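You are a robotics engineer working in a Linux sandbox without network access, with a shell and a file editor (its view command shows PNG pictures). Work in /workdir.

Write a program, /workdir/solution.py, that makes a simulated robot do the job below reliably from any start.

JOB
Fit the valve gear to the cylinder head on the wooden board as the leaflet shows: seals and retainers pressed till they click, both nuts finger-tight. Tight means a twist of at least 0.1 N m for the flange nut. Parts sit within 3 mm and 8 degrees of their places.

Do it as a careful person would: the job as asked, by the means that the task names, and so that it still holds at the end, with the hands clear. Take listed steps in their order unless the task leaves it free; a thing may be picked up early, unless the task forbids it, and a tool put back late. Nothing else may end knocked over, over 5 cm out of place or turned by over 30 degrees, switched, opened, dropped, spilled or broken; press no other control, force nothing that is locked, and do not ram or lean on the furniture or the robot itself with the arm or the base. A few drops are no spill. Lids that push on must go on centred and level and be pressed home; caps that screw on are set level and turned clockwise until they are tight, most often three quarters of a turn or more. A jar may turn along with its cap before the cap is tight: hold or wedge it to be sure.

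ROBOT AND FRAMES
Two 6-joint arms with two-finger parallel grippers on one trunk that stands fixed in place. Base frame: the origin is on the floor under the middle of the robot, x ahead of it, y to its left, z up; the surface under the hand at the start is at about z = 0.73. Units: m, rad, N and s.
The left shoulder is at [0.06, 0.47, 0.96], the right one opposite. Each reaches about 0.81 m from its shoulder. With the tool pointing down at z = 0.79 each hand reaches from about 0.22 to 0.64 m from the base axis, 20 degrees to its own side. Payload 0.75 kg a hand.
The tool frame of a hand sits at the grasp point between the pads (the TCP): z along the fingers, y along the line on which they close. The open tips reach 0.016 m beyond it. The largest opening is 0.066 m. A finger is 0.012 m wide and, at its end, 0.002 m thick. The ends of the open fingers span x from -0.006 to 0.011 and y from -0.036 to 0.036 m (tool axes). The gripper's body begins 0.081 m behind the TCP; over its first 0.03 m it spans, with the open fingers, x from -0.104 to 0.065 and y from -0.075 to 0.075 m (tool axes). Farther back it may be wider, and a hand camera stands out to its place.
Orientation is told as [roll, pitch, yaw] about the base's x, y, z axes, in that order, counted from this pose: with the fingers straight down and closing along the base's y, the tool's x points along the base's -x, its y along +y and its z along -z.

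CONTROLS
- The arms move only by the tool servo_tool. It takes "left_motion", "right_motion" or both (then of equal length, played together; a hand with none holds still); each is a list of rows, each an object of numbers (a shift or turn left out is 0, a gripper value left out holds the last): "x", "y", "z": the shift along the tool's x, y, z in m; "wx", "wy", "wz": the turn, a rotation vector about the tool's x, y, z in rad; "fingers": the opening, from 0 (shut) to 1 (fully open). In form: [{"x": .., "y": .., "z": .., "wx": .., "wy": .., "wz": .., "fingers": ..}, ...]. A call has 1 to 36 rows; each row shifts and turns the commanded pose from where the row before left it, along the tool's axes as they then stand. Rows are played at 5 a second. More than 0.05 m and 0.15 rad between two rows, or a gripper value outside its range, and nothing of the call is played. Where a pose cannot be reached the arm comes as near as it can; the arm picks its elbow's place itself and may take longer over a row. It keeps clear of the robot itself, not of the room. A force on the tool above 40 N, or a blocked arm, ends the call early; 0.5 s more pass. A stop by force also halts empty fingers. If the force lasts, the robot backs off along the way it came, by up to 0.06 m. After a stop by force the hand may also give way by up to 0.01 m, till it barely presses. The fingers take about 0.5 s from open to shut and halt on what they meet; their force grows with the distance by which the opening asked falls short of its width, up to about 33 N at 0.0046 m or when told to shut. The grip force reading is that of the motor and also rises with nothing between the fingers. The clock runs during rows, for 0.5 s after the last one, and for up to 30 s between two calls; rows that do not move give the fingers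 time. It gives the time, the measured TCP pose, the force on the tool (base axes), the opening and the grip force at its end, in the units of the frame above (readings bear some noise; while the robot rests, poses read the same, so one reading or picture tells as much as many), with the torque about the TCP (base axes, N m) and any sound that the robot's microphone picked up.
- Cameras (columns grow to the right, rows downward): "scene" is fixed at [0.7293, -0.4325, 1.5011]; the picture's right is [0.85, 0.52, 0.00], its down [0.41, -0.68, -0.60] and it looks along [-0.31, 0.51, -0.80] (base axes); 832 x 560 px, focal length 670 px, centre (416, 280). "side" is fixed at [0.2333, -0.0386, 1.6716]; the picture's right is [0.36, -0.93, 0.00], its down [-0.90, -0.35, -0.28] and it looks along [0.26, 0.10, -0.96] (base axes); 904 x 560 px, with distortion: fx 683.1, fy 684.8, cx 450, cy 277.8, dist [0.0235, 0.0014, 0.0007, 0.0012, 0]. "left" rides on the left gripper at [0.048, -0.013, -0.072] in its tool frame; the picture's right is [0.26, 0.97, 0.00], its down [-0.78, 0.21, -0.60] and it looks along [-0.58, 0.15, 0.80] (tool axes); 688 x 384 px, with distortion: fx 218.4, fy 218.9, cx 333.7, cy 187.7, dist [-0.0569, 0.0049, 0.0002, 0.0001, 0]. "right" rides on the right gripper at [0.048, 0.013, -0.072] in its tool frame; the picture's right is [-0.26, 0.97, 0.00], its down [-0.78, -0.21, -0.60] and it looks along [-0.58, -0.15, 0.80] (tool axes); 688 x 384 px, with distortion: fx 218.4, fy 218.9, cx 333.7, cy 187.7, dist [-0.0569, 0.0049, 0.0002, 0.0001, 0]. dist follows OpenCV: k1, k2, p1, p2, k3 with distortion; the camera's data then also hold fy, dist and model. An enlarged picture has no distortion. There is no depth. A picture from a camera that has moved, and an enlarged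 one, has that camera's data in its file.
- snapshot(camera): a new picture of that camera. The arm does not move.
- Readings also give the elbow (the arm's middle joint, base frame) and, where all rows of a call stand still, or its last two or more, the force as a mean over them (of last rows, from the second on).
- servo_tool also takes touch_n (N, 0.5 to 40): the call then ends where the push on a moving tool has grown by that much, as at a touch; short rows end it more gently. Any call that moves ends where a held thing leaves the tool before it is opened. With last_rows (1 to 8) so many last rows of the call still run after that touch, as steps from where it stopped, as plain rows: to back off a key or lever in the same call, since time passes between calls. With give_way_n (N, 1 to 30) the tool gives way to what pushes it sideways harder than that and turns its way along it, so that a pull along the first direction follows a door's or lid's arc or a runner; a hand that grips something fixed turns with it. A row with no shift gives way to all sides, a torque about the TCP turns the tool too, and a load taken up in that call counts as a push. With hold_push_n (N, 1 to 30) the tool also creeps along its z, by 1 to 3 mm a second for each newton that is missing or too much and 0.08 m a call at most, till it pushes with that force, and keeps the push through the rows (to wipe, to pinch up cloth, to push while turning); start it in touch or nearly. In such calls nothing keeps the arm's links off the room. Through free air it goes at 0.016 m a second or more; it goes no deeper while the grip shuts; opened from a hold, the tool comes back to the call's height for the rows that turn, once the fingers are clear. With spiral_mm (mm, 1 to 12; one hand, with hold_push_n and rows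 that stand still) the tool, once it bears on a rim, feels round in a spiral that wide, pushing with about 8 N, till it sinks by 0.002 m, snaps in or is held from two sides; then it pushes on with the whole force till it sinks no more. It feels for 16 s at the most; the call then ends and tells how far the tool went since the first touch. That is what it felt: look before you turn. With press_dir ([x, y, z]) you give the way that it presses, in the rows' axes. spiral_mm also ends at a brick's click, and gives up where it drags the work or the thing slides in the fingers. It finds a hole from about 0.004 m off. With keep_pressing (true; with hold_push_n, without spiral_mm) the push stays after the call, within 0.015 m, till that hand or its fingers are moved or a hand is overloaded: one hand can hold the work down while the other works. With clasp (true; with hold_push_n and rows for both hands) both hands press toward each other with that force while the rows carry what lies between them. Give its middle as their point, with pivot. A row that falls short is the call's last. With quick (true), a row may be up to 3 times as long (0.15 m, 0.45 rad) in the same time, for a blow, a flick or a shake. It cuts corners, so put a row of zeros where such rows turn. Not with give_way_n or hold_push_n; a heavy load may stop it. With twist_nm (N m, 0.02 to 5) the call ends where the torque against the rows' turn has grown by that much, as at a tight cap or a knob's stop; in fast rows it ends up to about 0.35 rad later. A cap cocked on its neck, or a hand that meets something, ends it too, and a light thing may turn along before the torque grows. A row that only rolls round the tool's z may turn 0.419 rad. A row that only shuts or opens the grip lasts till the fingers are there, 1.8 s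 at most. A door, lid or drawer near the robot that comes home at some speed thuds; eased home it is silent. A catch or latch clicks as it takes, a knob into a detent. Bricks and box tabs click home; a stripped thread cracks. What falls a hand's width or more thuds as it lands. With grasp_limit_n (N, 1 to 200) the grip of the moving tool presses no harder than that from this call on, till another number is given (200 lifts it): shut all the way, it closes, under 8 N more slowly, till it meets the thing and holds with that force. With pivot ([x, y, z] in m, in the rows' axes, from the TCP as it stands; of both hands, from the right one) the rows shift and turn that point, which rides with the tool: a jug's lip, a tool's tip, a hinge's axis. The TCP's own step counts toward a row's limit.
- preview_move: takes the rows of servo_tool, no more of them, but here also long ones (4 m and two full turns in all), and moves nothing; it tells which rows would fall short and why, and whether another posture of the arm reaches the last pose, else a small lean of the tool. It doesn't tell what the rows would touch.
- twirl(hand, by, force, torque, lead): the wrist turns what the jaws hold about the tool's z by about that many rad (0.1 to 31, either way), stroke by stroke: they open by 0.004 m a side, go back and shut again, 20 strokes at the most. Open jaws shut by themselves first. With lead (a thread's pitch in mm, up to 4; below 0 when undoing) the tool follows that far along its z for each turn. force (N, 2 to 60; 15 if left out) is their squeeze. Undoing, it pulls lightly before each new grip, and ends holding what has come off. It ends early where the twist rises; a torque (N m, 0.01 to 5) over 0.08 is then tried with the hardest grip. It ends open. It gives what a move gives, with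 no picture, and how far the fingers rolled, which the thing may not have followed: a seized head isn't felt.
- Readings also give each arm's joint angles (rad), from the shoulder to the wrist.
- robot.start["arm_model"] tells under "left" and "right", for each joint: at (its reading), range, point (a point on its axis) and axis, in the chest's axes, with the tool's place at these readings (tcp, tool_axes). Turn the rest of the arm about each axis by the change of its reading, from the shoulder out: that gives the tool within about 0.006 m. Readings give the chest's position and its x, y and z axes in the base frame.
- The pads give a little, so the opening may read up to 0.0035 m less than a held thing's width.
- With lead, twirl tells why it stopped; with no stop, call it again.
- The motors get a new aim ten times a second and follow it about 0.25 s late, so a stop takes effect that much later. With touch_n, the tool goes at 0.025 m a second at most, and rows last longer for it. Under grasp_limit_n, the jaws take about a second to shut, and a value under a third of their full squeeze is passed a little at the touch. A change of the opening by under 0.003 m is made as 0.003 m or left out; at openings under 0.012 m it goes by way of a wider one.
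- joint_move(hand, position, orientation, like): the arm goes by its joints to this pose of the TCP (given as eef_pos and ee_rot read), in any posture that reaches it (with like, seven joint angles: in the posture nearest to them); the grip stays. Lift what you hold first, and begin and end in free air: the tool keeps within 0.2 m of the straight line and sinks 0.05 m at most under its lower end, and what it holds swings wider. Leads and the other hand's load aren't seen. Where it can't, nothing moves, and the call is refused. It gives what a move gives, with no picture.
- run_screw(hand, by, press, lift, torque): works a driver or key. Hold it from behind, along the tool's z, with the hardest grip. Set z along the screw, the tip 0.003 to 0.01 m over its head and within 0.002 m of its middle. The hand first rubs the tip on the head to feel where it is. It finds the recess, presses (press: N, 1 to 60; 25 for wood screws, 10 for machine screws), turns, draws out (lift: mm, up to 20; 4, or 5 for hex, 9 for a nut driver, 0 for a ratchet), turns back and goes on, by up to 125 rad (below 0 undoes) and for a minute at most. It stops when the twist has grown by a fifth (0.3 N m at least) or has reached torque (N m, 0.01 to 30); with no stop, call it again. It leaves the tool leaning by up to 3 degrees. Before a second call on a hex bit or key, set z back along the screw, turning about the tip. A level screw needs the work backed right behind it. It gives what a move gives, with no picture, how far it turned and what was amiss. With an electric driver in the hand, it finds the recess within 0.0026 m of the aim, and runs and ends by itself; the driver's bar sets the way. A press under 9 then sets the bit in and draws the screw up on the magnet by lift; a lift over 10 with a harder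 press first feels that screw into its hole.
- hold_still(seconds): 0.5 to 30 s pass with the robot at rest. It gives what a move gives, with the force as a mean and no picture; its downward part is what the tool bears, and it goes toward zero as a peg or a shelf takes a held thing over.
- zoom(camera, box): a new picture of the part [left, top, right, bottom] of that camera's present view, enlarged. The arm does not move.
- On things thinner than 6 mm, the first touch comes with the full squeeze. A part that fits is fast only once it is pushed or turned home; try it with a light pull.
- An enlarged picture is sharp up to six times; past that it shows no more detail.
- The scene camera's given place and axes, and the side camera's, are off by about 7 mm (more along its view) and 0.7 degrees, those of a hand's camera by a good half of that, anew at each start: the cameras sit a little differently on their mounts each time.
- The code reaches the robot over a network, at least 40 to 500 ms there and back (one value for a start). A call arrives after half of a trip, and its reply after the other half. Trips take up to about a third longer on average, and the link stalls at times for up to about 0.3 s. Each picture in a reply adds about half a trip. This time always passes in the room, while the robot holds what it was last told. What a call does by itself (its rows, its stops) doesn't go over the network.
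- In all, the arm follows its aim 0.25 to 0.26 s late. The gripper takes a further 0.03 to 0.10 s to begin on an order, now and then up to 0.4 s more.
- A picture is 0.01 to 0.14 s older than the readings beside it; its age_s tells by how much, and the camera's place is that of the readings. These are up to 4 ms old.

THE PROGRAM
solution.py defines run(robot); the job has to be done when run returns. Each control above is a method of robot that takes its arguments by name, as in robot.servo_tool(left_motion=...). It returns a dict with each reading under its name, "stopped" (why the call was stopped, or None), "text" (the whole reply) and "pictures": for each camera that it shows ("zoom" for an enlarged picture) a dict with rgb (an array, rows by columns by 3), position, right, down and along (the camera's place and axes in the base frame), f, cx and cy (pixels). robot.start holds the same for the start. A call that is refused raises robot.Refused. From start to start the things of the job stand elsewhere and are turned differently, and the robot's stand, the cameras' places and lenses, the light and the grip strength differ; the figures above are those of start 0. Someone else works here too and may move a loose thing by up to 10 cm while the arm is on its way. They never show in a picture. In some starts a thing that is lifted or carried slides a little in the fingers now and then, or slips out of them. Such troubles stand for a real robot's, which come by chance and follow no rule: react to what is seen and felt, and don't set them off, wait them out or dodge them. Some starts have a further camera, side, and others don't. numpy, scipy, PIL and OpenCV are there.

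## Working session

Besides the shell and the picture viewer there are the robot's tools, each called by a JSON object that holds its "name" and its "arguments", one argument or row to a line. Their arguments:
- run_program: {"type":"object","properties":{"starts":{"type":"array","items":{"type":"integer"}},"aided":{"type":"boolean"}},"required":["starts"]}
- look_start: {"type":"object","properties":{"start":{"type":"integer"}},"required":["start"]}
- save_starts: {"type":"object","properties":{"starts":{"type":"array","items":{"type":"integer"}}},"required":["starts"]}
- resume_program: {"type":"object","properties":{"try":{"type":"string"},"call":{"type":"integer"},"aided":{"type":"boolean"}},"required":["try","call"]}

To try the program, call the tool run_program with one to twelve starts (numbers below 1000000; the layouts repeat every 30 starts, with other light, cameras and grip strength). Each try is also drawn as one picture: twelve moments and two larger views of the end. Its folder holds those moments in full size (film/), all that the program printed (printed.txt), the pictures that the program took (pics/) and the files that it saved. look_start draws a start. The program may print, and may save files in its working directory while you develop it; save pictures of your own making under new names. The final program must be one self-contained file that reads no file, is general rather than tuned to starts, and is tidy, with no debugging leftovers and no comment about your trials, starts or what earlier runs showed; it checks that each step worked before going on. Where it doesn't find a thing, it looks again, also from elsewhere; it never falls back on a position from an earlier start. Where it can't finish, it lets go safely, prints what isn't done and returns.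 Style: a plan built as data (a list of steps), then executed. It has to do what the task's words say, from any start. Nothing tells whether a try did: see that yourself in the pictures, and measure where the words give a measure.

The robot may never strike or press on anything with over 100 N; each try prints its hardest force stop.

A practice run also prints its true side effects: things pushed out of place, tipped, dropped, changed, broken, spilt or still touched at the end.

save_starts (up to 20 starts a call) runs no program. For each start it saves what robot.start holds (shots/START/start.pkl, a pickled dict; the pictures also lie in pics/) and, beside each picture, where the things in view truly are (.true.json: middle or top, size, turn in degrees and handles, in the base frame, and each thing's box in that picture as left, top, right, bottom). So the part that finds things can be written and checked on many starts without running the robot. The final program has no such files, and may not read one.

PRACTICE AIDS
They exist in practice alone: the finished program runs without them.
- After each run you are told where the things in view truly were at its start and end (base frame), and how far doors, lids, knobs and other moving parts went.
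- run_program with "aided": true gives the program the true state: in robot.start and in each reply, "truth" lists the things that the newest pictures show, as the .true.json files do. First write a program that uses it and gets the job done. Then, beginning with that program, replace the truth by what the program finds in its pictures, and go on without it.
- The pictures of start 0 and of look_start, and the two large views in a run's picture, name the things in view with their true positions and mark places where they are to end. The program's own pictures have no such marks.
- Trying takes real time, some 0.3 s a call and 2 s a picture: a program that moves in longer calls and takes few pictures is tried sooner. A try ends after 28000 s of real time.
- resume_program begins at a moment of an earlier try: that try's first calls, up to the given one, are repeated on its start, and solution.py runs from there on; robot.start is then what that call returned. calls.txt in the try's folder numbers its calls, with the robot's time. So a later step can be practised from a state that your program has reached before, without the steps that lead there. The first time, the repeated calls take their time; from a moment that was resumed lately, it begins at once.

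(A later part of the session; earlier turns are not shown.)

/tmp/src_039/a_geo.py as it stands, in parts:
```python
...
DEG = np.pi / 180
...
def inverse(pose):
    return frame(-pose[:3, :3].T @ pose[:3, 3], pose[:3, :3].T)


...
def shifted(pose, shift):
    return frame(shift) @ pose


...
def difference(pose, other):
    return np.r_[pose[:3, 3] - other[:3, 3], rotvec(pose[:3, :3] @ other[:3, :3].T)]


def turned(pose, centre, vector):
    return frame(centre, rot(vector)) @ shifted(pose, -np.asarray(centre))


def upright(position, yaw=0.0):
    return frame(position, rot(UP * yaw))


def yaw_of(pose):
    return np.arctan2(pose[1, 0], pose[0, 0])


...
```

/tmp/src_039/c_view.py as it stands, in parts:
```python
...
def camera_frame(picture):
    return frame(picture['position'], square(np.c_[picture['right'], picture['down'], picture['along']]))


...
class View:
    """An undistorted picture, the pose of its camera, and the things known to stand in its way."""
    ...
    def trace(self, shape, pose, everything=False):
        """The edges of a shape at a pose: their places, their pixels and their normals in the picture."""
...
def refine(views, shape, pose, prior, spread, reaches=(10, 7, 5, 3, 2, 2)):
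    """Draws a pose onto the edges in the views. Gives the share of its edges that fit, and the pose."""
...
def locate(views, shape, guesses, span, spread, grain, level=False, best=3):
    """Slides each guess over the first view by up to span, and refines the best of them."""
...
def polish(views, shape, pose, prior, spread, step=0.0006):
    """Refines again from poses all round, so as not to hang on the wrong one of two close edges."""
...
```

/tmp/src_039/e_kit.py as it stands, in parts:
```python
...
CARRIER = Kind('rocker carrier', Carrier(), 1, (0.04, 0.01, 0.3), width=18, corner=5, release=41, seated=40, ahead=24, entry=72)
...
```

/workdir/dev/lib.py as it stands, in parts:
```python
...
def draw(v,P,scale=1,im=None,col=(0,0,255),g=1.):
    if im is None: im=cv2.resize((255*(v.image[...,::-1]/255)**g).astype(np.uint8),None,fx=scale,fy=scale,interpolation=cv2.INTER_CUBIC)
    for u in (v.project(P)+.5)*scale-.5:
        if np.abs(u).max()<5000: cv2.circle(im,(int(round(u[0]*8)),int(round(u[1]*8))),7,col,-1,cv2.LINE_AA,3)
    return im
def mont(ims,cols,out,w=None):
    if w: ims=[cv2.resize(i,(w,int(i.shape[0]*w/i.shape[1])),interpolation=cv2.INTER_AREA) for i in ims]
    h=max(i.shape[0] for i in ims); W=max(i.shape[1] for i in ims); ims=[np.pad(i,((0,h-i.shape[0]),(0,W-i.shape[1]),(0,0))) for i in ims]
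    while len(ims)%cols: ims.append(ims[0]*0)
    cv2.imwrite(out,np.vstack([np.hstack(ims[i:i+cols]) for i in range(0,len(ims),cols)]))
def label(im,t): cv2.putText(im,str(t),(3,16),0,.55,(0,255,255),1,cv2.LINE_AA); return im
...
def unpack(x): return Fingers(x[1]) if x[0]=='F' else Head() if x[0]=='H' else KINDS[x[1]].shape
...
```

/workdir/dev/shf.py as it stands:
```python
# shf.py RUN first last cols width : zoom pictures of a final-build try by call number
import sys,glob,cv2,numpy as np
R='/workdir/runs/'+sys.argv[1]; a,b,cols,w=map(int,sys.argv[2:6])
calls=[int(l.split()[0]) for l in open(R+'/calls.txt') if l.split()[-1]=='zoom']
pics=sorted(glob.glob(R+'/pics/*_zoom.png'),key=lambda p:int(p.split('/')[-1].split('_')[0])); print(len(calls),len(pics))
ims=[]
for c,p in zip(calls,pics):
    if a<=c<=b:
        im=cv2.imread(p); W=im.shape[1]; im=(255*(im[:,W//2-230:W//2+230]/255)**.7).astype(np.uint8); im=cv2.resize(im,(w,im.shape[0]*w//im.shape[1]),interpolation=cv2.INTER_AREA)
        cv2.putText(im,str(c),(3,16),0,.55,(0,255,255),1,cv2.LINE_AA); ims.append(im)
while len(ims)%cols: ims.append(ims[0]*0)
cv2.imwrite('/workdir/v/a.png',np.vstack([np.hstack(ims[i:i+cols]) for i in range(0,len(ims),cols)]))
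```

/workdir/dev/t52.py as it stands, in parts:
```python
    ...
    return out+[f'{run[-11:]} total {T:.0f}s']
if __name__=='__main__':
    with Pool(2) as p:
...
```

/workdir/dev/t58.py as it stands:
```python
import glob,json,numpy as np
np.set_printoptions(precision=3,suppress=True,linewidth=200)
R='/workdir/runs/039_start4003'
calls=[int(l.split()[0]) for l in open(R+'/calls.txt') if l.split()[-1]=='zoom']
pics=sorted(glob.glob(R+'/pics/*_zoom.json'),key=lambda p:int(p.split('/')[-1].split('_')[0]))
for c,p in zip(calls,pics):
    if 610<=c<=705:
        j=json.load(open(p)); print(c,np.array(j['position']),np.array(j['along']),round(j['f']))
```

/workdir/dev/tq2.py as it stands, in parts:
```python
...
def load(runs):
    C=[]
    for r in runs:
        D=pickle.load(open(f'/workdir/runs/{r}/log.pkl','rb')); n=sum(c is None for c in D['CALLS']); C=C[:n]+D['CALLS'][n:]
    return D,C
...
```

View /workdir/v/a.png

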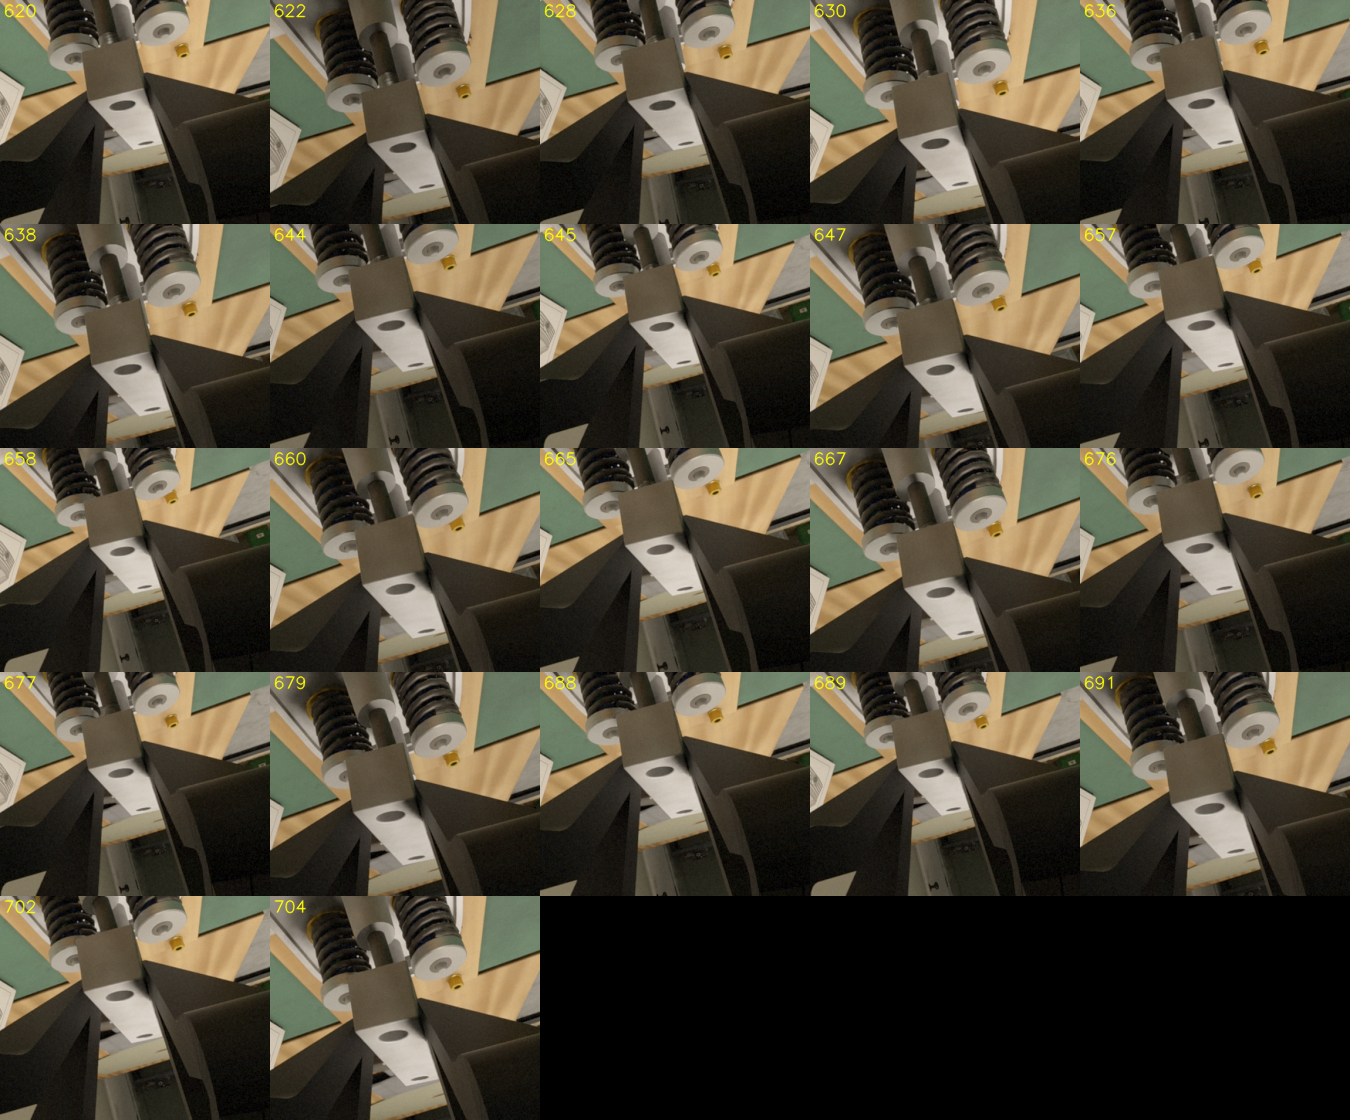

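```bash
cd /workdir; cat src/c_view.py; sed -n '/^class Carrier/,/^class /p' src/b_shape*.py; cat dev/lib.py
```

```text
# ---------------------------------------------------------------- pictures

def camera_frame(picture):
    return frame(picture['position'], square(np.c_[picture['right'], picture['down'], picture['along']]))


def unhidden(points, eye, screens):
    """Which points no screen, a shape at a pose, hides from eye."""
    seen = np.ones(len(points), bool)
    for shape, pose in screens:
        back = inverse(pose)
        seen &= ~shape.hides(carry(back, points) / MM, carry(back, eye) / MM)
    return seen


def share_seen(shape, pose, eye, screens):
    return unhidden(carry(pose, shape.edges(carry(inverse(pose), eye))[0]), eye, screens).mean()


class View:
    """An undistorted picture, the pose of its camera, and the things known to stand in its way."""

    def __init__(self, picture, pose, screens=()):
        self.image = picture['rgb'].astype(np.float32)
        self.f, self.centre = float(picture['f']), np.array([picture['cx'], picture['cy']]) - 0.5
        self.size = np.array(self.image.shape[1::-1])
        self.pose, self.screens, self.cache = pose, list(screens), {}
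        level = cv2.blur(self.image.mean(2), (81, 81))[..., None]
        self.even = self.image * 130 / (level + 30)

    @property
    def eye(self):
        return self.pose[:3, 3]

    def project(self, points):
        local = (points - self.eye) @ self.pose[:3, :3]
        return self.centre + self.f * local[..., :2] / np.maximum(local[..., 2:], 1e-4)

    def ray(self, pixel):
        return unit(self.pose[:3, :3] @ np.r_[(pixel - self.centre) / self.f, 1])

    def shows(self, points):
        pixels = self.project(points)
        return ((pixels > 4) & (pixels < self.size - 4)).all(1) & unhidden(points, self.eye, self.screens)

    def trace(self, shape, pose, everything=False):
        """The edges of a shape at a pose: their places, their pixels and their normals in the picture."""
        points, ways = shape.edges(carry(inverse(pose), self.eye))
        points, ways = carry(pose, points), ways @ pose[:3, :3].T
        if not everything:
            seen = self.shows(points)
            points, ways = points[seen], ways[seen]
        pixels = self.project(points)
        along = unit(self.project(points + 1e-5 * ways) - pixels)
        return points, pixels, along[:, ::-1] * [-1, 1]

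    def gradient(self, blur):
        if blur not in self.cache:
            soft = cv2.GaussianBlur(self.even, (0, 0), blur)
            self.cache[blur] = [cv2.Sobel(soft, -1, dx, 1 - dx, ksize=1) * (blur / 2) for dx in (1, 0)]
        return self.cache[blur]

    def match(self, pixels, normals, reach):
        """How far along each normal the likeliest edge lies, and how clear it is."""
        offsets = np.arange(-reach, reach + 0.01, 0.5)
        across, total = normals[:, ::-1] * [-1, 1], 0
        for side in (-2, 0, 2):
            places = ((pixels + side * across)[:, None] + offsets[:, None] * normals[:, None]).astype(np.float32)
            for part, normal in zip(self.gradient(1.0 if reach < 6 else 1.5), normals.T):
                total = total + cv2.remap(part, places, None, cv2.INTER_LINEAR) * normal[:, None, None]
        slope = np.linalg.norm(total, axis=2) / 3
        mid = slope[:, 1:-1]
        peaks = np.where((mid >= slope[:, :-2]) & (mid > slope[:, 2:]), mid / (mid + 6), 0)
        best = (peaks * np.exp(-0.5 * (offsets[1:-1] / (0.6 * reach)) ** 2)).argmax(1)
        rows = np.arange(len(pixels))
        a, b, c = (slope[rows, best + k] for k in range(3))
        found = (peaks[rows, best] > 0) & (b > 2.5)
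        offset = offsets[best + 1] + 0.25 * (a - c) / np.minimum(a - 2 * b + c, -1e-6)
        return np.where(found, offset, 0), np.where(found, b / (b + 6), 0)

    def pull(self, points, normals):
        """How many pixels each edge moves along its normal for each metre that its point moves."""
        local = (points - self.eye) @ self.pose[:3, :3]
        rate = np.c_[normals, -(normals * local[:, :2]).sum(1) / local[:, 2]] * self.f / local[:, 2:]
        return rate @ self.pose[:3, :3].T

    def colour(self, points):
        """The usual colour at those of these points that show."""
        pixels = self.project(points[self.shows(points)]).astype(int)
        return np.median(self.even[pixels[:, 1], pixels[:, 0]], 0) if len(pixels) else np.zeros(3)

    def flattened(self, corner, counts, step):
        """The picture as it lies on a level plane, rows along x."""
        places = corner + step * grid(np.arange(counts[0]), np.arange(counts[1]), [0])
        pixels = self.project(places).reshape(counts[0], counts[1], 2).astype(np.float32)
        return cv2.remap(self.even, pixels, None, cv2.INTER_LINEAR, borderMode=cv2.BORDER_REPLICATE)


def edge_field(image, blur=1.0):
    """Each pixel's edge as a vector of twice its angle, of length 1 for a clear edge."""
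    soft = cv2.GaussianBlur(image, (0, 0), 0.6)
    gx, gy = cv2.Sobel(soft, -1, 1, 0) / 8, cv2.Sobel(soft, -1, 0, 1) / 8
    field = np.dstack([(gx * gx - gy * gy).sum(2), (2 * gx * gy).sum(2)])
    return cv2.GaussianBlur(field / ((gx * gx + gy * gy).sum(2) + 100)[..., None], (0, 0), blur)


def stencil(pixels, normals, shape):
    pixels = np.rint(pixels).astype(int)
    inside = ((pixels >= 0) & (pixels < shape[1::-1])).all(1)
    doubled = np.c_[normals[:, 0] ** 2 - normals[:, 1] ** 2, 2 * normals[:, 0] * normals[:, 1]]
    mask = np.zeros((shape[0], shape[1], 2), np.float32)
    np.add.at(mask, (pixels[inside, 1], pixels[inside, 0]), doubled[inside] / len(pixels))
    return mask


def sureness(fit):
    return fit[0]


def refine(views, shape, pose, prior, spread, reaches=(10, 7, 5, 3, 2, 2)):
    """Draws a pose onto the edges in the views. Gives the share of its edges that fit, and the pose."""
    stiffness = np.diag(1 / np.square(spread))
    for reach in reaches:
        rates, gaps, weights = [], [], []
        for view in views:
            points, pixels, normals = view.trace(shape, pose)
            if len(points):
                gap, weight = view.match(pixels, normals, reach)
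                pull = view.pull(points, normals)
                rates.append(np.c_[pull, np.cross(points - pose[:3, 3], pull)])
                gaps.append(gap)
                weights.append(weight)
        if sum(map(len, gaps)) < 20:
            return 0.0, pose
        rate, gap, weight = np.vstack(rates), np.concatenate(gaps), np.concatenate(weights)
        step, strayed = np.zeros(6), difference(pose, prior)
        for tolerance in reach * np.array([0.7, 0.45, 0.3, 0.25]):
            trust = weight / (1 + ((gap - rate @ step) / tolerance) ** 2) ** 2 / (2 * tolerance) ** 2
            step = np.linalg.solve(rate.T @ (trust[:, None] * rate) + stiffness,
                                   rate.T @ (trust * gap) - stiffness @ strayed)
        pose = nudged(pose, step)
    return float((weight * np.exp(-0.5 * (gap - rate @ step) ** 2)).mean()), pose


def locate(views, shape, guesses, span, spread, grain, level=False, best=3):
    """Slides each guess over the first view by up to span, and refines the best of them."""
    view = views[0]
    scale = view.f / np.linalg.norm(carry(guesses[0], shape.middle) - view.eye)
    shrink = max(1.0, scale * grain)
    field = edge_field(cv2.resize(view.even, None, fx=1 / shrink, fy=1 / shrink, interpolation=cv2.INTER_AREA))
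    border = int(scale * span / shrink) + 1
    padded = cv2.copyMakeBorder(field, border, border, border, border, cv2.BORDER_CONSTANT)
    ranked = []
    for guess in guesses:
        _, pixels, normals = view.trace(shape, guess, everything=not level and span > 0.01)
        if len(pixels) < 20:
            continue
        scores = cv2.matchTemplate(padded, stencil((pixels + 0.5) / shrink - 0.5, normals, field.shape), cv2.TM_CCORR)
        slide = np.array(np.unravel_index(scores.argmax(), scores.shape))[::-1] - border
        middle = carry(guess, shape.middle)
        ray = view.ray(view.project(middle) + shrink * slide)
        if level:
            pose = shifted(guess, view.eye + ray * (middle[2] - view.eye[2]) / ray[2] - middle)
        else:
            pose = turned(guess, view.eye, np.cross(unit(middle - view.eye), ray))
        ranked.append((scores.max(), pose))
    ranked.sort(key=lambda entry: -entry[0])
    reaches = [r for r in (14, 10, 10, 7, 7) if r <= 3 * shrink + 4] + [5, 3, 2, 2]
    fits = [refine(views, shape, pose, pose, spread, reaches) for _, pose in ranked[:best]]
    return max(fits, key=sureness, default=(0.0, guesses[0]))


def polish(views, shape, pose, prior, spread, step=0.0006):
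    """Refines again from poses all round, so as not to hang on the wrong one of two close edges."""
    best = refine(views, shape, pose, prior, spread, (3, 2, 2))
    for _ in range(3):
        sight = unit(best[1][:3, 3] - views[0].eye)
        side = unit(np.cross(UP, sight))
        ways = [sign * way for sign in (-1, 1) for way in (side, np.cross(sight, side), 4 * sight)]
        rival = max((refine(views, shape, shifted(best[1], step * way), prior, spread, (6, 4, 3, 2, 2)) for way in ways),
                    key=sureness)
        if rival[0] < best[0] + 0.01:
            break
        best = rival
    return best


def sweep(view, pattern, yaws, corner, counts, step):
    """How well a flat pattern of edges fits at each place of a level grid, for each yaw."""
    points, ways = pattern
    half = int(np.hypot(*points.T[:2]).max() * MM / step) + 2
    origin = corner + np.array([-step * half, -step * half, points[0, 2] * MM])
    field = edge_field(view.flattened(origin, np.add(counts, 2 * half), step))
    scores = []
    for yaw in yaws:
        turn = rot(UP * yaw).T
        mask = stencil((points @ turn)[:, 1::-1] * MM / step + half, (ways @ turn)[:, :2] * [1, -1], (2 * half + 1,) * 2)
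        scores.append(cv2.matchTemplate(field, mask, cv2.TM_CCORR))
    return np.array(scores)


def summits(scores, count, apart):
    """The places of the highest scores that lie apart from each other."""
    scores, found = scores.copy(), []
    for _ in range(count):
        i, j = np.unravel_index(scores.argmax(), scores.shape)
        found.append((i, j))
        scores[max(0, i - apart):i + apart + 1, max(0, j - apart):j + apart + 1] = -1
    return found


class Carrier(Shape):
    """The rocker carrier, its bar along y, with its origin in the middle of its foot."""
    period = 180 * DEG

    def __init__(self, width=8.98, length=41.9, height=17.85, bore=4.46, arm=5.0, reach=24.0, tip=17.0):
        corners = np.array([(1, 1), (-1, 1), (-1, -1), (1, -1)]) * [width, length]
        bores = [circle(0, y, bore, height, 30) for _, y in Head.STUDS]
        self.top = joined([polygon(corners, height, 1.5)] + bores)
        sides = [segment([*a, z], [*b, z], 20) for a, b in zip(corners, np.roll(corners, -1, 0)) for z in (0, height)]
        self.fixed = joined(bores + sides + [segment([x, y, 0], [x, y, height], 20) for x, y in corners])
        self.block = ConvexHull([(x, y, z) for x, y in corners for z in (0, height)]).equations
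        self.rocker = ConvexHull(grid([-reach - arm, reach + arm], [-arm, arm], [3, tip - 2])).equations
        self.face = grid([-6, 6], np.linspace(-38, 38, 12), [height]) * MM
        self.radius, self.height = np.hypot(width, length) * MM, height * MM
        self.middle = UP * self.height / 2

    def outline(self, eye):
        return self.fixed

    def hides(self, points, eye):
        return behind_block(points, eye, self.block, 0.1) | behind_block(points, eye, self.rocker)

    def columns(self):
        return np.array([(0, y, 11, 18) for y in range(-33, 34, 11)] + [(x, 0, 6, 18) for x in (-24, -15, 15, 24)]) * MM


class Fingers(Shape):
import glob,pickle,time,json,sys,os
exec(''.join(open(f).read() for f in sorted(glob.glob('/workdir/src/[a-z]_*.py'))))
np.set_printoptions(precision=4,suppress=True,linewidth=200)
def draw(v,P,scale=1,im=None,col=(0,0,255),g=1.):
    if im is None: im=cv2.resize((255*(v.image[...,::-1]/255)**g).astype(np.uint8),None,fx=scale,fy=scale,interpolation=cv2.INTER_CUBIC)
    for u in (v.project(P)+.5)*scale-.5:
        if np.abs(u).max()<5000: cv2.circle(im,(int(round(u[0]*8)),int(round(u[1]*8))),7,col,-1,cv2.LINE_AA,3)
    return im
def mont(ims,cols,out,w=None):
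    if w: ims=[cv2.resize(i,(w,int(i.shape[0]*w/i.shape[1])),interpolation=cv2.INTER_AREA) for i in ims]
    h=max(i.shape[0] for i in ims); W=max(i.shape[1] for i in ims); ims=[np.pad(i,((0,h-i.shape[0]),(0,W-i.shape[1]),(0,0))) for i in ims]
    while len(ims)%cols: ims.append(ims[0]*0)
    cv2.imwrite(out,np.vstack([np.hstack(ims[i:i+cols]) for i in range(0,len(ims),cols)]))
def label(im,t): cv2.putText(im,str(t),(3,16),0,.55,(0,255,255),1,cv2.LINE_AA); return im
def note(*a): print(*a)
def keep(*a,**k): pass
def unpack(x): return Fingers(x[1]) if x[0]=='F' else Head() if x[0]=='H' else KINDS[x[1]].shape
def mkview(l): return View(dict(l['pic'],rgb=cv2.imdecode(l['pic']['jpg'],1)) if 'jpg' in l['pic'] else l['pic'],l['pose'],[(unpack(s),p) for s,p in l.get('screens',[])])
```

```bash
cd /workdir/dev; sed -n 560,610p ../runs/039_start4003/calls.txt | awk '{printf "%s:%s%s ", $1,$2,substr($4,1,1)}'; echo; python3 shf.py 039_start4003 560 621 4 330; sed -i 's/if 610<=c<=705/if 560<=c<=621/' t58.py; python3 t58.py; cat ../src/b_shape1.py | sed -n 1,75p
```

```text
560:839.8s 561:839.9z 562:841.9s 563:846.9s 564:847.0z 565:847.4z 566:849.3s 567:851.3s 568:853.3s 569:855.3s 570:857.3s 571:859.3s 572:861.3s 573:862.1s 574:862.9s 575:863.6s 576:865.3s 577:865.4z 578:867.1s 579:867.2z 580:869.3s 581:871.3s 582:873.3s 583:874.1s 584:875.7s 585:877.3s 586:877.4z 587:879.1s 588:879.2z 589:881.3s 590:883.3s 591:884.1s 592:884.9s 593:885.7s 594:887.3s 595:887.4z 596:889.1s 597:889.2z 598:891.5s 599:893.5s 600:895.5s 601:897.5s 602:898.3s 603:899.1s 604:900.7s 605:902.3s 606:902.4z 607:904.4s 608:904.5z 609:906.8s 610:908.9s 
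178 178
561 [ 0.588 -0.28   0.787] [ 0.092  0.967 -0.239] 435
564 [ 0.533 -0.103  0.936] [ 0.098  0.955 -0.28 ] 444
565 [ 0.533 -0.103  0.936] [ 0.098  0.955 -0.28 ] 472
577 [ 0.532 -0.101  0.912] [ 0.09   0.96  -0.264] 447
579 [ 0.532 -0.1    0.91 ] [ 0.087  0.96  -0.267] 463
586 [ 0.535 -0.104  0.913] [ 0.076  0.967 -0.244] 452
588 [ 0.535 -0.104  0.913] [ 0.076  0.967 -0.243] 471
595 [ 0.535 -0.108  0.913] [ 0.079  0.968 -0.24 ] 458
597 [ 0.535 -0.108  0.912] [ 0.077  0.97  -0.232] 486
606 [ 0.534 -0.108  0.912] [ 0.076  0.968 -0.238] 463
608 [ 0.534 -0.109  0.911] [ 0.077  0.97  -0.23 ] 486
620 [ 0.533 -0.108  0.913] [ 0.082  0.966 -0.246] 469
# ---------------------------------------------------------------- shapes (sizes in mm)

def circle(x, y, radius, z, count):
    angle = (np.arange(count) + 0.5) * 2 * np.pi / count
    c, s = np.cos(angle), np.sin(angle)
    return np.c_[x + radius * c, y + radius * s, z + 0 * c], np.c_[-s, c, 0 * c]


def segment(a, b, count):
    a, b = np.asarray(a, float), np.asarray(b, float)
    along = (np.arange(count)[:, None] + 0.5) / count
    return a + along * (b - a), np.tile(unit(b - a), (count, 1))


def joined(edges):
    return np.vstack([e[0] for e in edges]), np.vstack([e[1] for e in edges])


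def polygon(corners, z, spacing):
    corners = np.c_[corners, np.full(len(corners), z)]
    return joined([segment(a, b, max(1, round(np.linalg.norm(b - a) / spacing)))
                   for a, b in zip(corners, np.roll(corners, -1, 0))])


def limbs(eye, cone, count):
    """The two outlines of an upright cone (x, y, r0, z0, r1, z1) as seen from eye."""
    x, y, r0, z0, r1, z1 = cone
    reach = r0 + (r1 - r0) / (z1 - z0) * (eye[2] - z0)
    middle = np.arctan2(eye[1] - y, eye[0] - x)
    half = np.arccos(np.clip(reach / np.hypot(eye[0] - x, eye[1] - y), -1, 1))
    return joined([segment([x + r0 * np.cos(a), y + r0 * np.sin(a), z0],
                           [x + r1 * np.cos(a), y + r1 * np.sin(a), z1], count)
                   for a in (middle - half, middle + half)])


def behind_cones(points, eye, cones, slack=0.1):
    """Which points the upright cones hide from eye."""
    if not len(cones):
        return np.zeros(len(points), bool)
    x, y, r0, z0, r1, z1 = np.asarray(cones, float).T
    px, py, pz = points.T[:, :, None]
    dx, dy, dz = (eye - points).T[:, :, None]
    dz = np.where(np.abs(dz) < 1e-9, 1e-9, dz)
    ends = np.array([z0 + slack - pz, z1 - slack - pz]) / dz
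    low, high = np.maximum(ends.min(0), 0), np.minimum(ends.max(0), 1)
    slope = (r1 - r0) / (z1 - z0)
    r, dr, px, py = r0 - slack + slope * (pz - z0), slope * dz, px - x, py - y
    a, b, c = dx * dx + dy * dy - dr * dr, px * dx + py * dy - r * dr, px * px + py * py - r * r
    nearest = np.clip(-b / np.maximum(a, 1e-9), low, np.maximum(high, low))
    t = np.array([low, high, nearest])
    return ((high > low) & ((a * t * t + 2 * b * t + c).min(0) < 0)).any(1)


def behind_block(points, eye, planes, slack=0.0):
    """Which points a convex block, given by its planes, hides from eye."""
    start = points @ planes[:, :3].T + planes[:, 3] + slack
    rate = (eye - points) @ planes[:, :3].T
    cross = -start / np.where(np.abs(rate) < 1e-12, 1e-12, rate)
    enter = np.where(rate < 0, cross, 0).max(1, initial=0)
    leave = np.where(rate >= 0, cross, 1).min(1, initial=1)
    return enter < leave


class Shape:
    """Gives the edges that show from a point of view: places and directions, in its own frame."""
    cones = ()
    middle = np.zeros(3)

    def edges(self, eye):
        points, directions = self.outline(eye / MM)
        keep = ~self.hides(points, eye / MM)
        return points[keep] * MM, directions[keep]

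    def hides(self, points, eye):
        return behind_cones(points, eye, self.cones)
```

View /workdir/v/a.png

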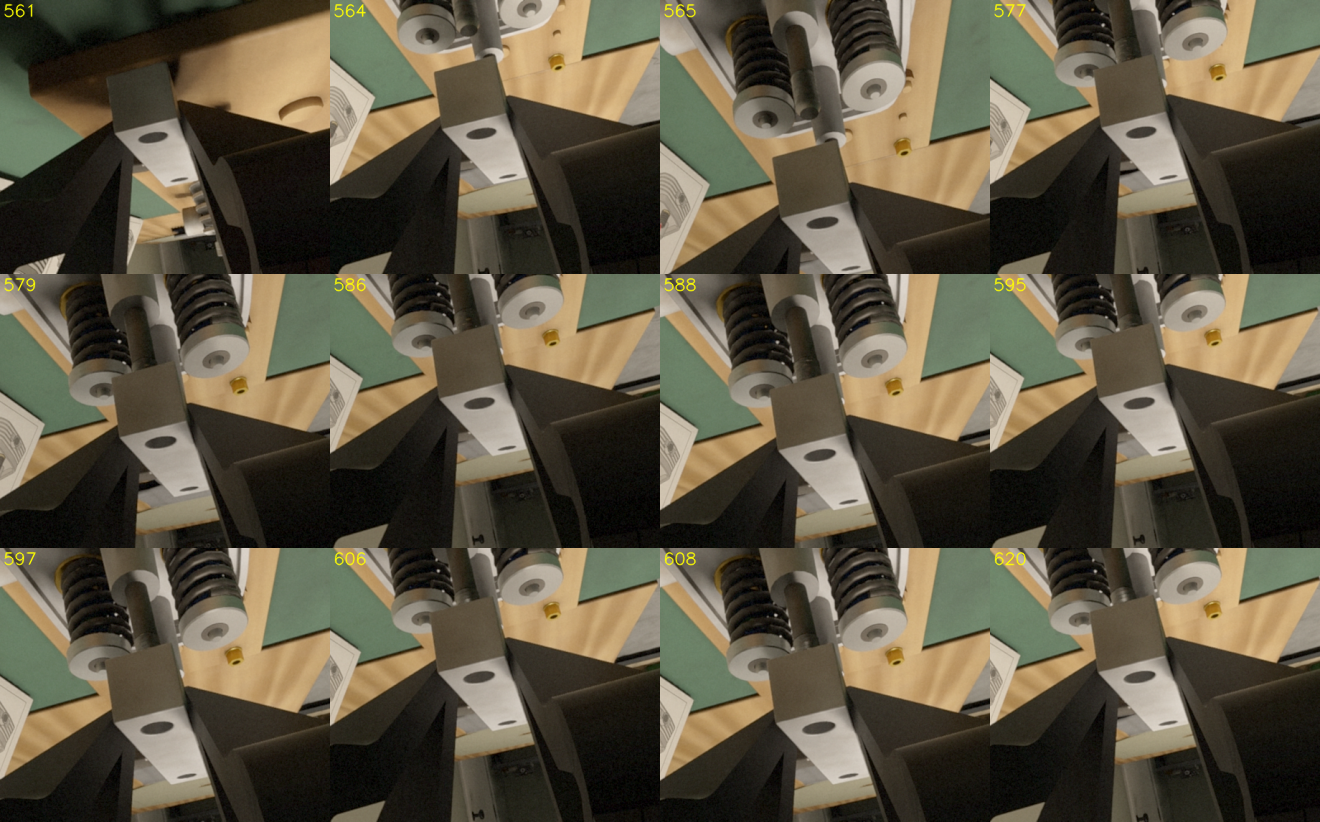

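```bash
cd /workdir/dev; cat > t59.py <<'E'
from lib import *
np.set_printoptions(precision=1,suppress=True,linewidth=200)
D=pickle.load(open('/workdir/runs/029_start13/log.pkl','rb'))
l=[l for l in D['LOG'] if l['call']==550][0]
camrel=inverse(l['pose'])@l['fit']; scr=[(unpack(s),inverse(l['pose'])@p) for s,p in l['screens'] if s[0]=='F']
R='/workdir/runs/039_start4003'
calls=[int(x.split()[0]) for x in open(R+'/calls.txt') if x.split()[-1]=='zoom']
pics=sorted(glob.glob(R+'/pics/*_zoom.json'),key=lambda p:int(p.split('/')[-1].split('_')[0]))
def get(c):
    p=pics[calls.index(c)]; j=json.load(open(p)); j['rgb']=cv2.imread(p[:-4]+'png')[...,::-1]; P=camera_frame(j)
    return View(j,P,[(s,P@q) for s,q in scr])
shape=CARRIER.shape
def sight(view,pose,span,spread,verbose=False):
    fits=[refine([view],shape,pose,pose,spread,(7,5,3,2,2)),locate([view],shape,[pose],span,spread,0.0003,False)]
    if verbose: print('  ',[(round(s,2),difference(p,pose)[:3]*1e3) for s,p in fits])
    score,found=0,pose
    for _,fit in sorted(fits,key=sureness,reverse=True):
        prior=pose@upright([0,0,0],yaw_of(inverse(pose)@fit))
        score,found=max((score,found),polish([view],shape,fit,prior,spread),key=sureness)
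        if score>0.55: break
    return score,found
if __name__=='__main__':
    rel=camrel; ims=[]
    for c in (561,564,577,586,595,606,620,628,636,644,657):
        v=get(c); s,p=sight(v,v.pose@rel,0.003,[0.001]*3+[0.05]*3,True); rel=inverse(v.pose)@p
        print(c,round(s,2),rel[:3,3]*1e3,np.linalg.norm(rel[:3,3])*1e3,len(v.trace(shape,p)[0]))
        if c in(561,564,606,657): ims.append(label(draw(v,v.trace(shape,p)[0],2,g=.6)[100:668,400:1040].copy(),c))
    mont(ims,2,'/workdir/v/a.png')
E
python3 t59.py
```

```text
   [(0.11, array([ 0.1, -0.1, -0.2])), (0.25, array([-3.7,  0.3, -1.5]))]
561 0.29 [  2.2 -14.2 126.4] 127.20362848369798 182
   [(0.12, array([ 0.2, -0.2, -0.1])), (0.26, array([-0.7, -1.2, -3.4]))]
564 0.26 [  2.1 -17.2 126. ] 127.17381602901823 183
   [(0.29, array([-0.7, -0.3, -0.4])), (0.28, array([-0. , -0.2, -0.7]))]
577 0.29 [  2.6 -17.7 125.8] 127.06687222075425 182
   [(0.28, array([-0.1, -0.1, -0. ])), (0.28, array([-0.1, -0.1, -0.1]))]
586 0.28 [  2.7 -17.8 125.7] 126.98190216542591 182
   [(0.3, array([-0.1, -0.1, -0.1])), (0.3, array([-0.1, -0.1, -0.1]))]
595 0.3 [  2.8 -17.9 125.6] 126.89939403159667 179
   [(0.29, array([ 0.1, -0. ,  0. ])), (0.29, array([ 0.1, -0. ,  0. ]))]
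606 0.29 [  2.8 -17.9 125.6] 126.90813740968653 182
   [(0.28, array([-0.1,  0.1, -0.1])), (0.28, array([-0.1,  0.1, -0.1]))]
620 0.28 [  2.8 -18.  125.7] 127.05588775687116 179
   [(0.27, array([ 0.1,  0. , -0. ])), (0.27, array([ 0.2,  0. , -0.1]))]
628 0.28 [  2.6 -18.3 125.9] 127.21480174543015 183
   [(0.28, array([-0.2, -0.3, -0.1])), (0.28, array([-0.2, -0.3, -0.1]))]
636 0.28 [  2.7 -18.5 125.6] 126.98078729187901 184
   [(0.28, array([ 0.1,  0.3, -0.1])), (0.28, array([ 0. ,  0.2, -0. ]))]
644 0.28 [  2.6 -18.5 125.9] 127.28216710108991 184
   [(0.28, array([ 0. ,  0.1, -0.1])), (0.28, array([-0. ,  0.1, -0.1]))]
657 0.28 [  2.6 -18.5 126. ] 127.42683362953707 184
```

View /workdir/v/a.png

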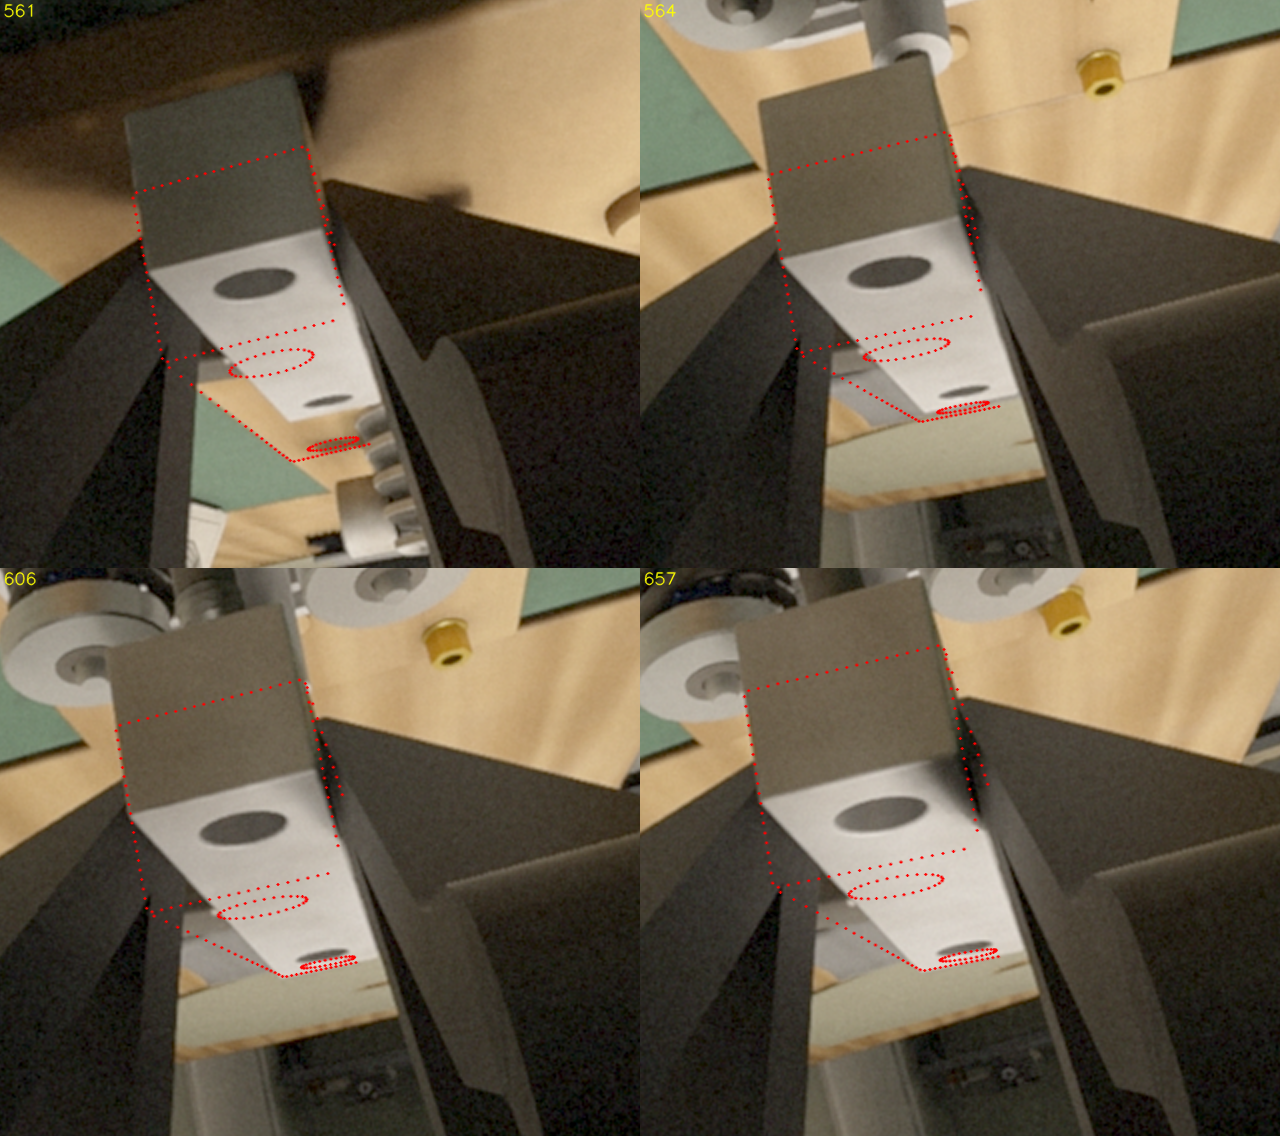

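```bash
cd /workdir/dev; cat > t60.py <<'E'
from t59 import *
v=get(564); g=v.pose@camrel
gs=[turned(g,g[:3,3],a*DEG*g[:3,0]) for a in (-8,-4,0,4,8)]
gs=[shifted(x,x[:3,1]*d) for x in gs for d in (-.008,0,.008)]
s,p=locate([v],shape,gs,0.02,[0.01]*3+[0.2]*3,0.0006,False,8); s,p=polish([v],shape,p,p,[0.01]*3+[0.2]*3)
rel0=rel=inverse(v.pose)@p; print('init',s,rel[:3,3]*1e3); ims=[]
pickle.dump(rel0,open('rel0.pkl','wb'))
for c in (561,564,577,586,595,606,620,628,636,644,657):
    v=get(c); s,p=sight(v,v.pose@rel,0.003,[0.001]*3+[0.05]*3,True); rel=inverse(v.pose)@p
    print(c,round(s,2),rel[:3,3]*1e3,np.linalg.norm(rel[:3,3])*1e3,len(v.trace(shape,p)[0]))
    if c in(561,564,606,657): ims.append(label(draw(v,v.trace(shape,p)[0],2,g=.6)[100:668,400:1040].copy(),c))
mont(ims,2,'/workdir/v/a.png')
E
python3 t60.py
```

```text
init 0.7436546675380437 [  1.5 -22.4 130.4]
   [(0.7, array([-0.1, -0. ,  0.1])), (0.71, array([-0.1, -0. ,  0.1]))]
561 0.71 [  1.7 -22.3 130.3] 132.2332311200688 187
   [(0.74, array([ 0.1,  0. , -0.1])), (0.74, array([ 0.1,  0. , -0.1]))]
564 0.75 [  1.6 -22.4 130.4] 132.29880747510057 187
   [(0.72, array([-0. , -0.1,  0.4])), (0.72, array([-0. , -0.1,  0.4]))]
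577 0.72 [  1.6 -22.  130.2] 132.03805194354555 188
   [(0.72, array([-0. , -0.1, -0. ])), (0.72, array([-0. , -0.1, -0. ]))]
586 0.72 [  1.6 -22.1 130.1] 131.9671328401383 187
   [(0.71, array([ 0., -0., -0.])), (0.71, array([ 0., -0., -0.]))]
595 0.71 [  1.6 -22.1 130.1] 131.96199960354204 187
   [(0.7, array([-0. ,  0.1, -0. ])), (0.7, array([-0. ,  0.1, -0. ]))]
606 0.7 [  1.6 -22.1 130.1] 132.0222144725069 187
   [(0.7, array([ 0. ,  0.1, -0. ])), (0.7, array([ 0. ,  0.1, -0. ]))]
620 0.7 [  1.6 -22.1 130.2] 132.08750803375935 187
   [(0.71, array([ 0. ,  0.1, -0.1])), (0.71, array([ 0. ,  0.1, -0.1]))]
628 0.71 [  1.6 -22.2 130.3] 132.20110298495578 187
   [(0.69, array([-0. , -0.1,  0. ])), (0.69, array([-0. , -0.1,  0. ]))]
636 0.69 [  1.6 -22.2 130.2] 132.07440154808035 187
   [(0.7, array([-0., -0.,  0.])), (0.7, array([-0., -0.,  0.]))]
644 0.7 [  1.6 -22.2 130.2] 132.03624378648894 187
   [(0.68, array([-0. , -0.1, -0. ])), (0.68, array([ 0. , -0.1, -0. ]))]
657 0.68 [  1.6 -22.2 130.1] 131.96505881311 187
```

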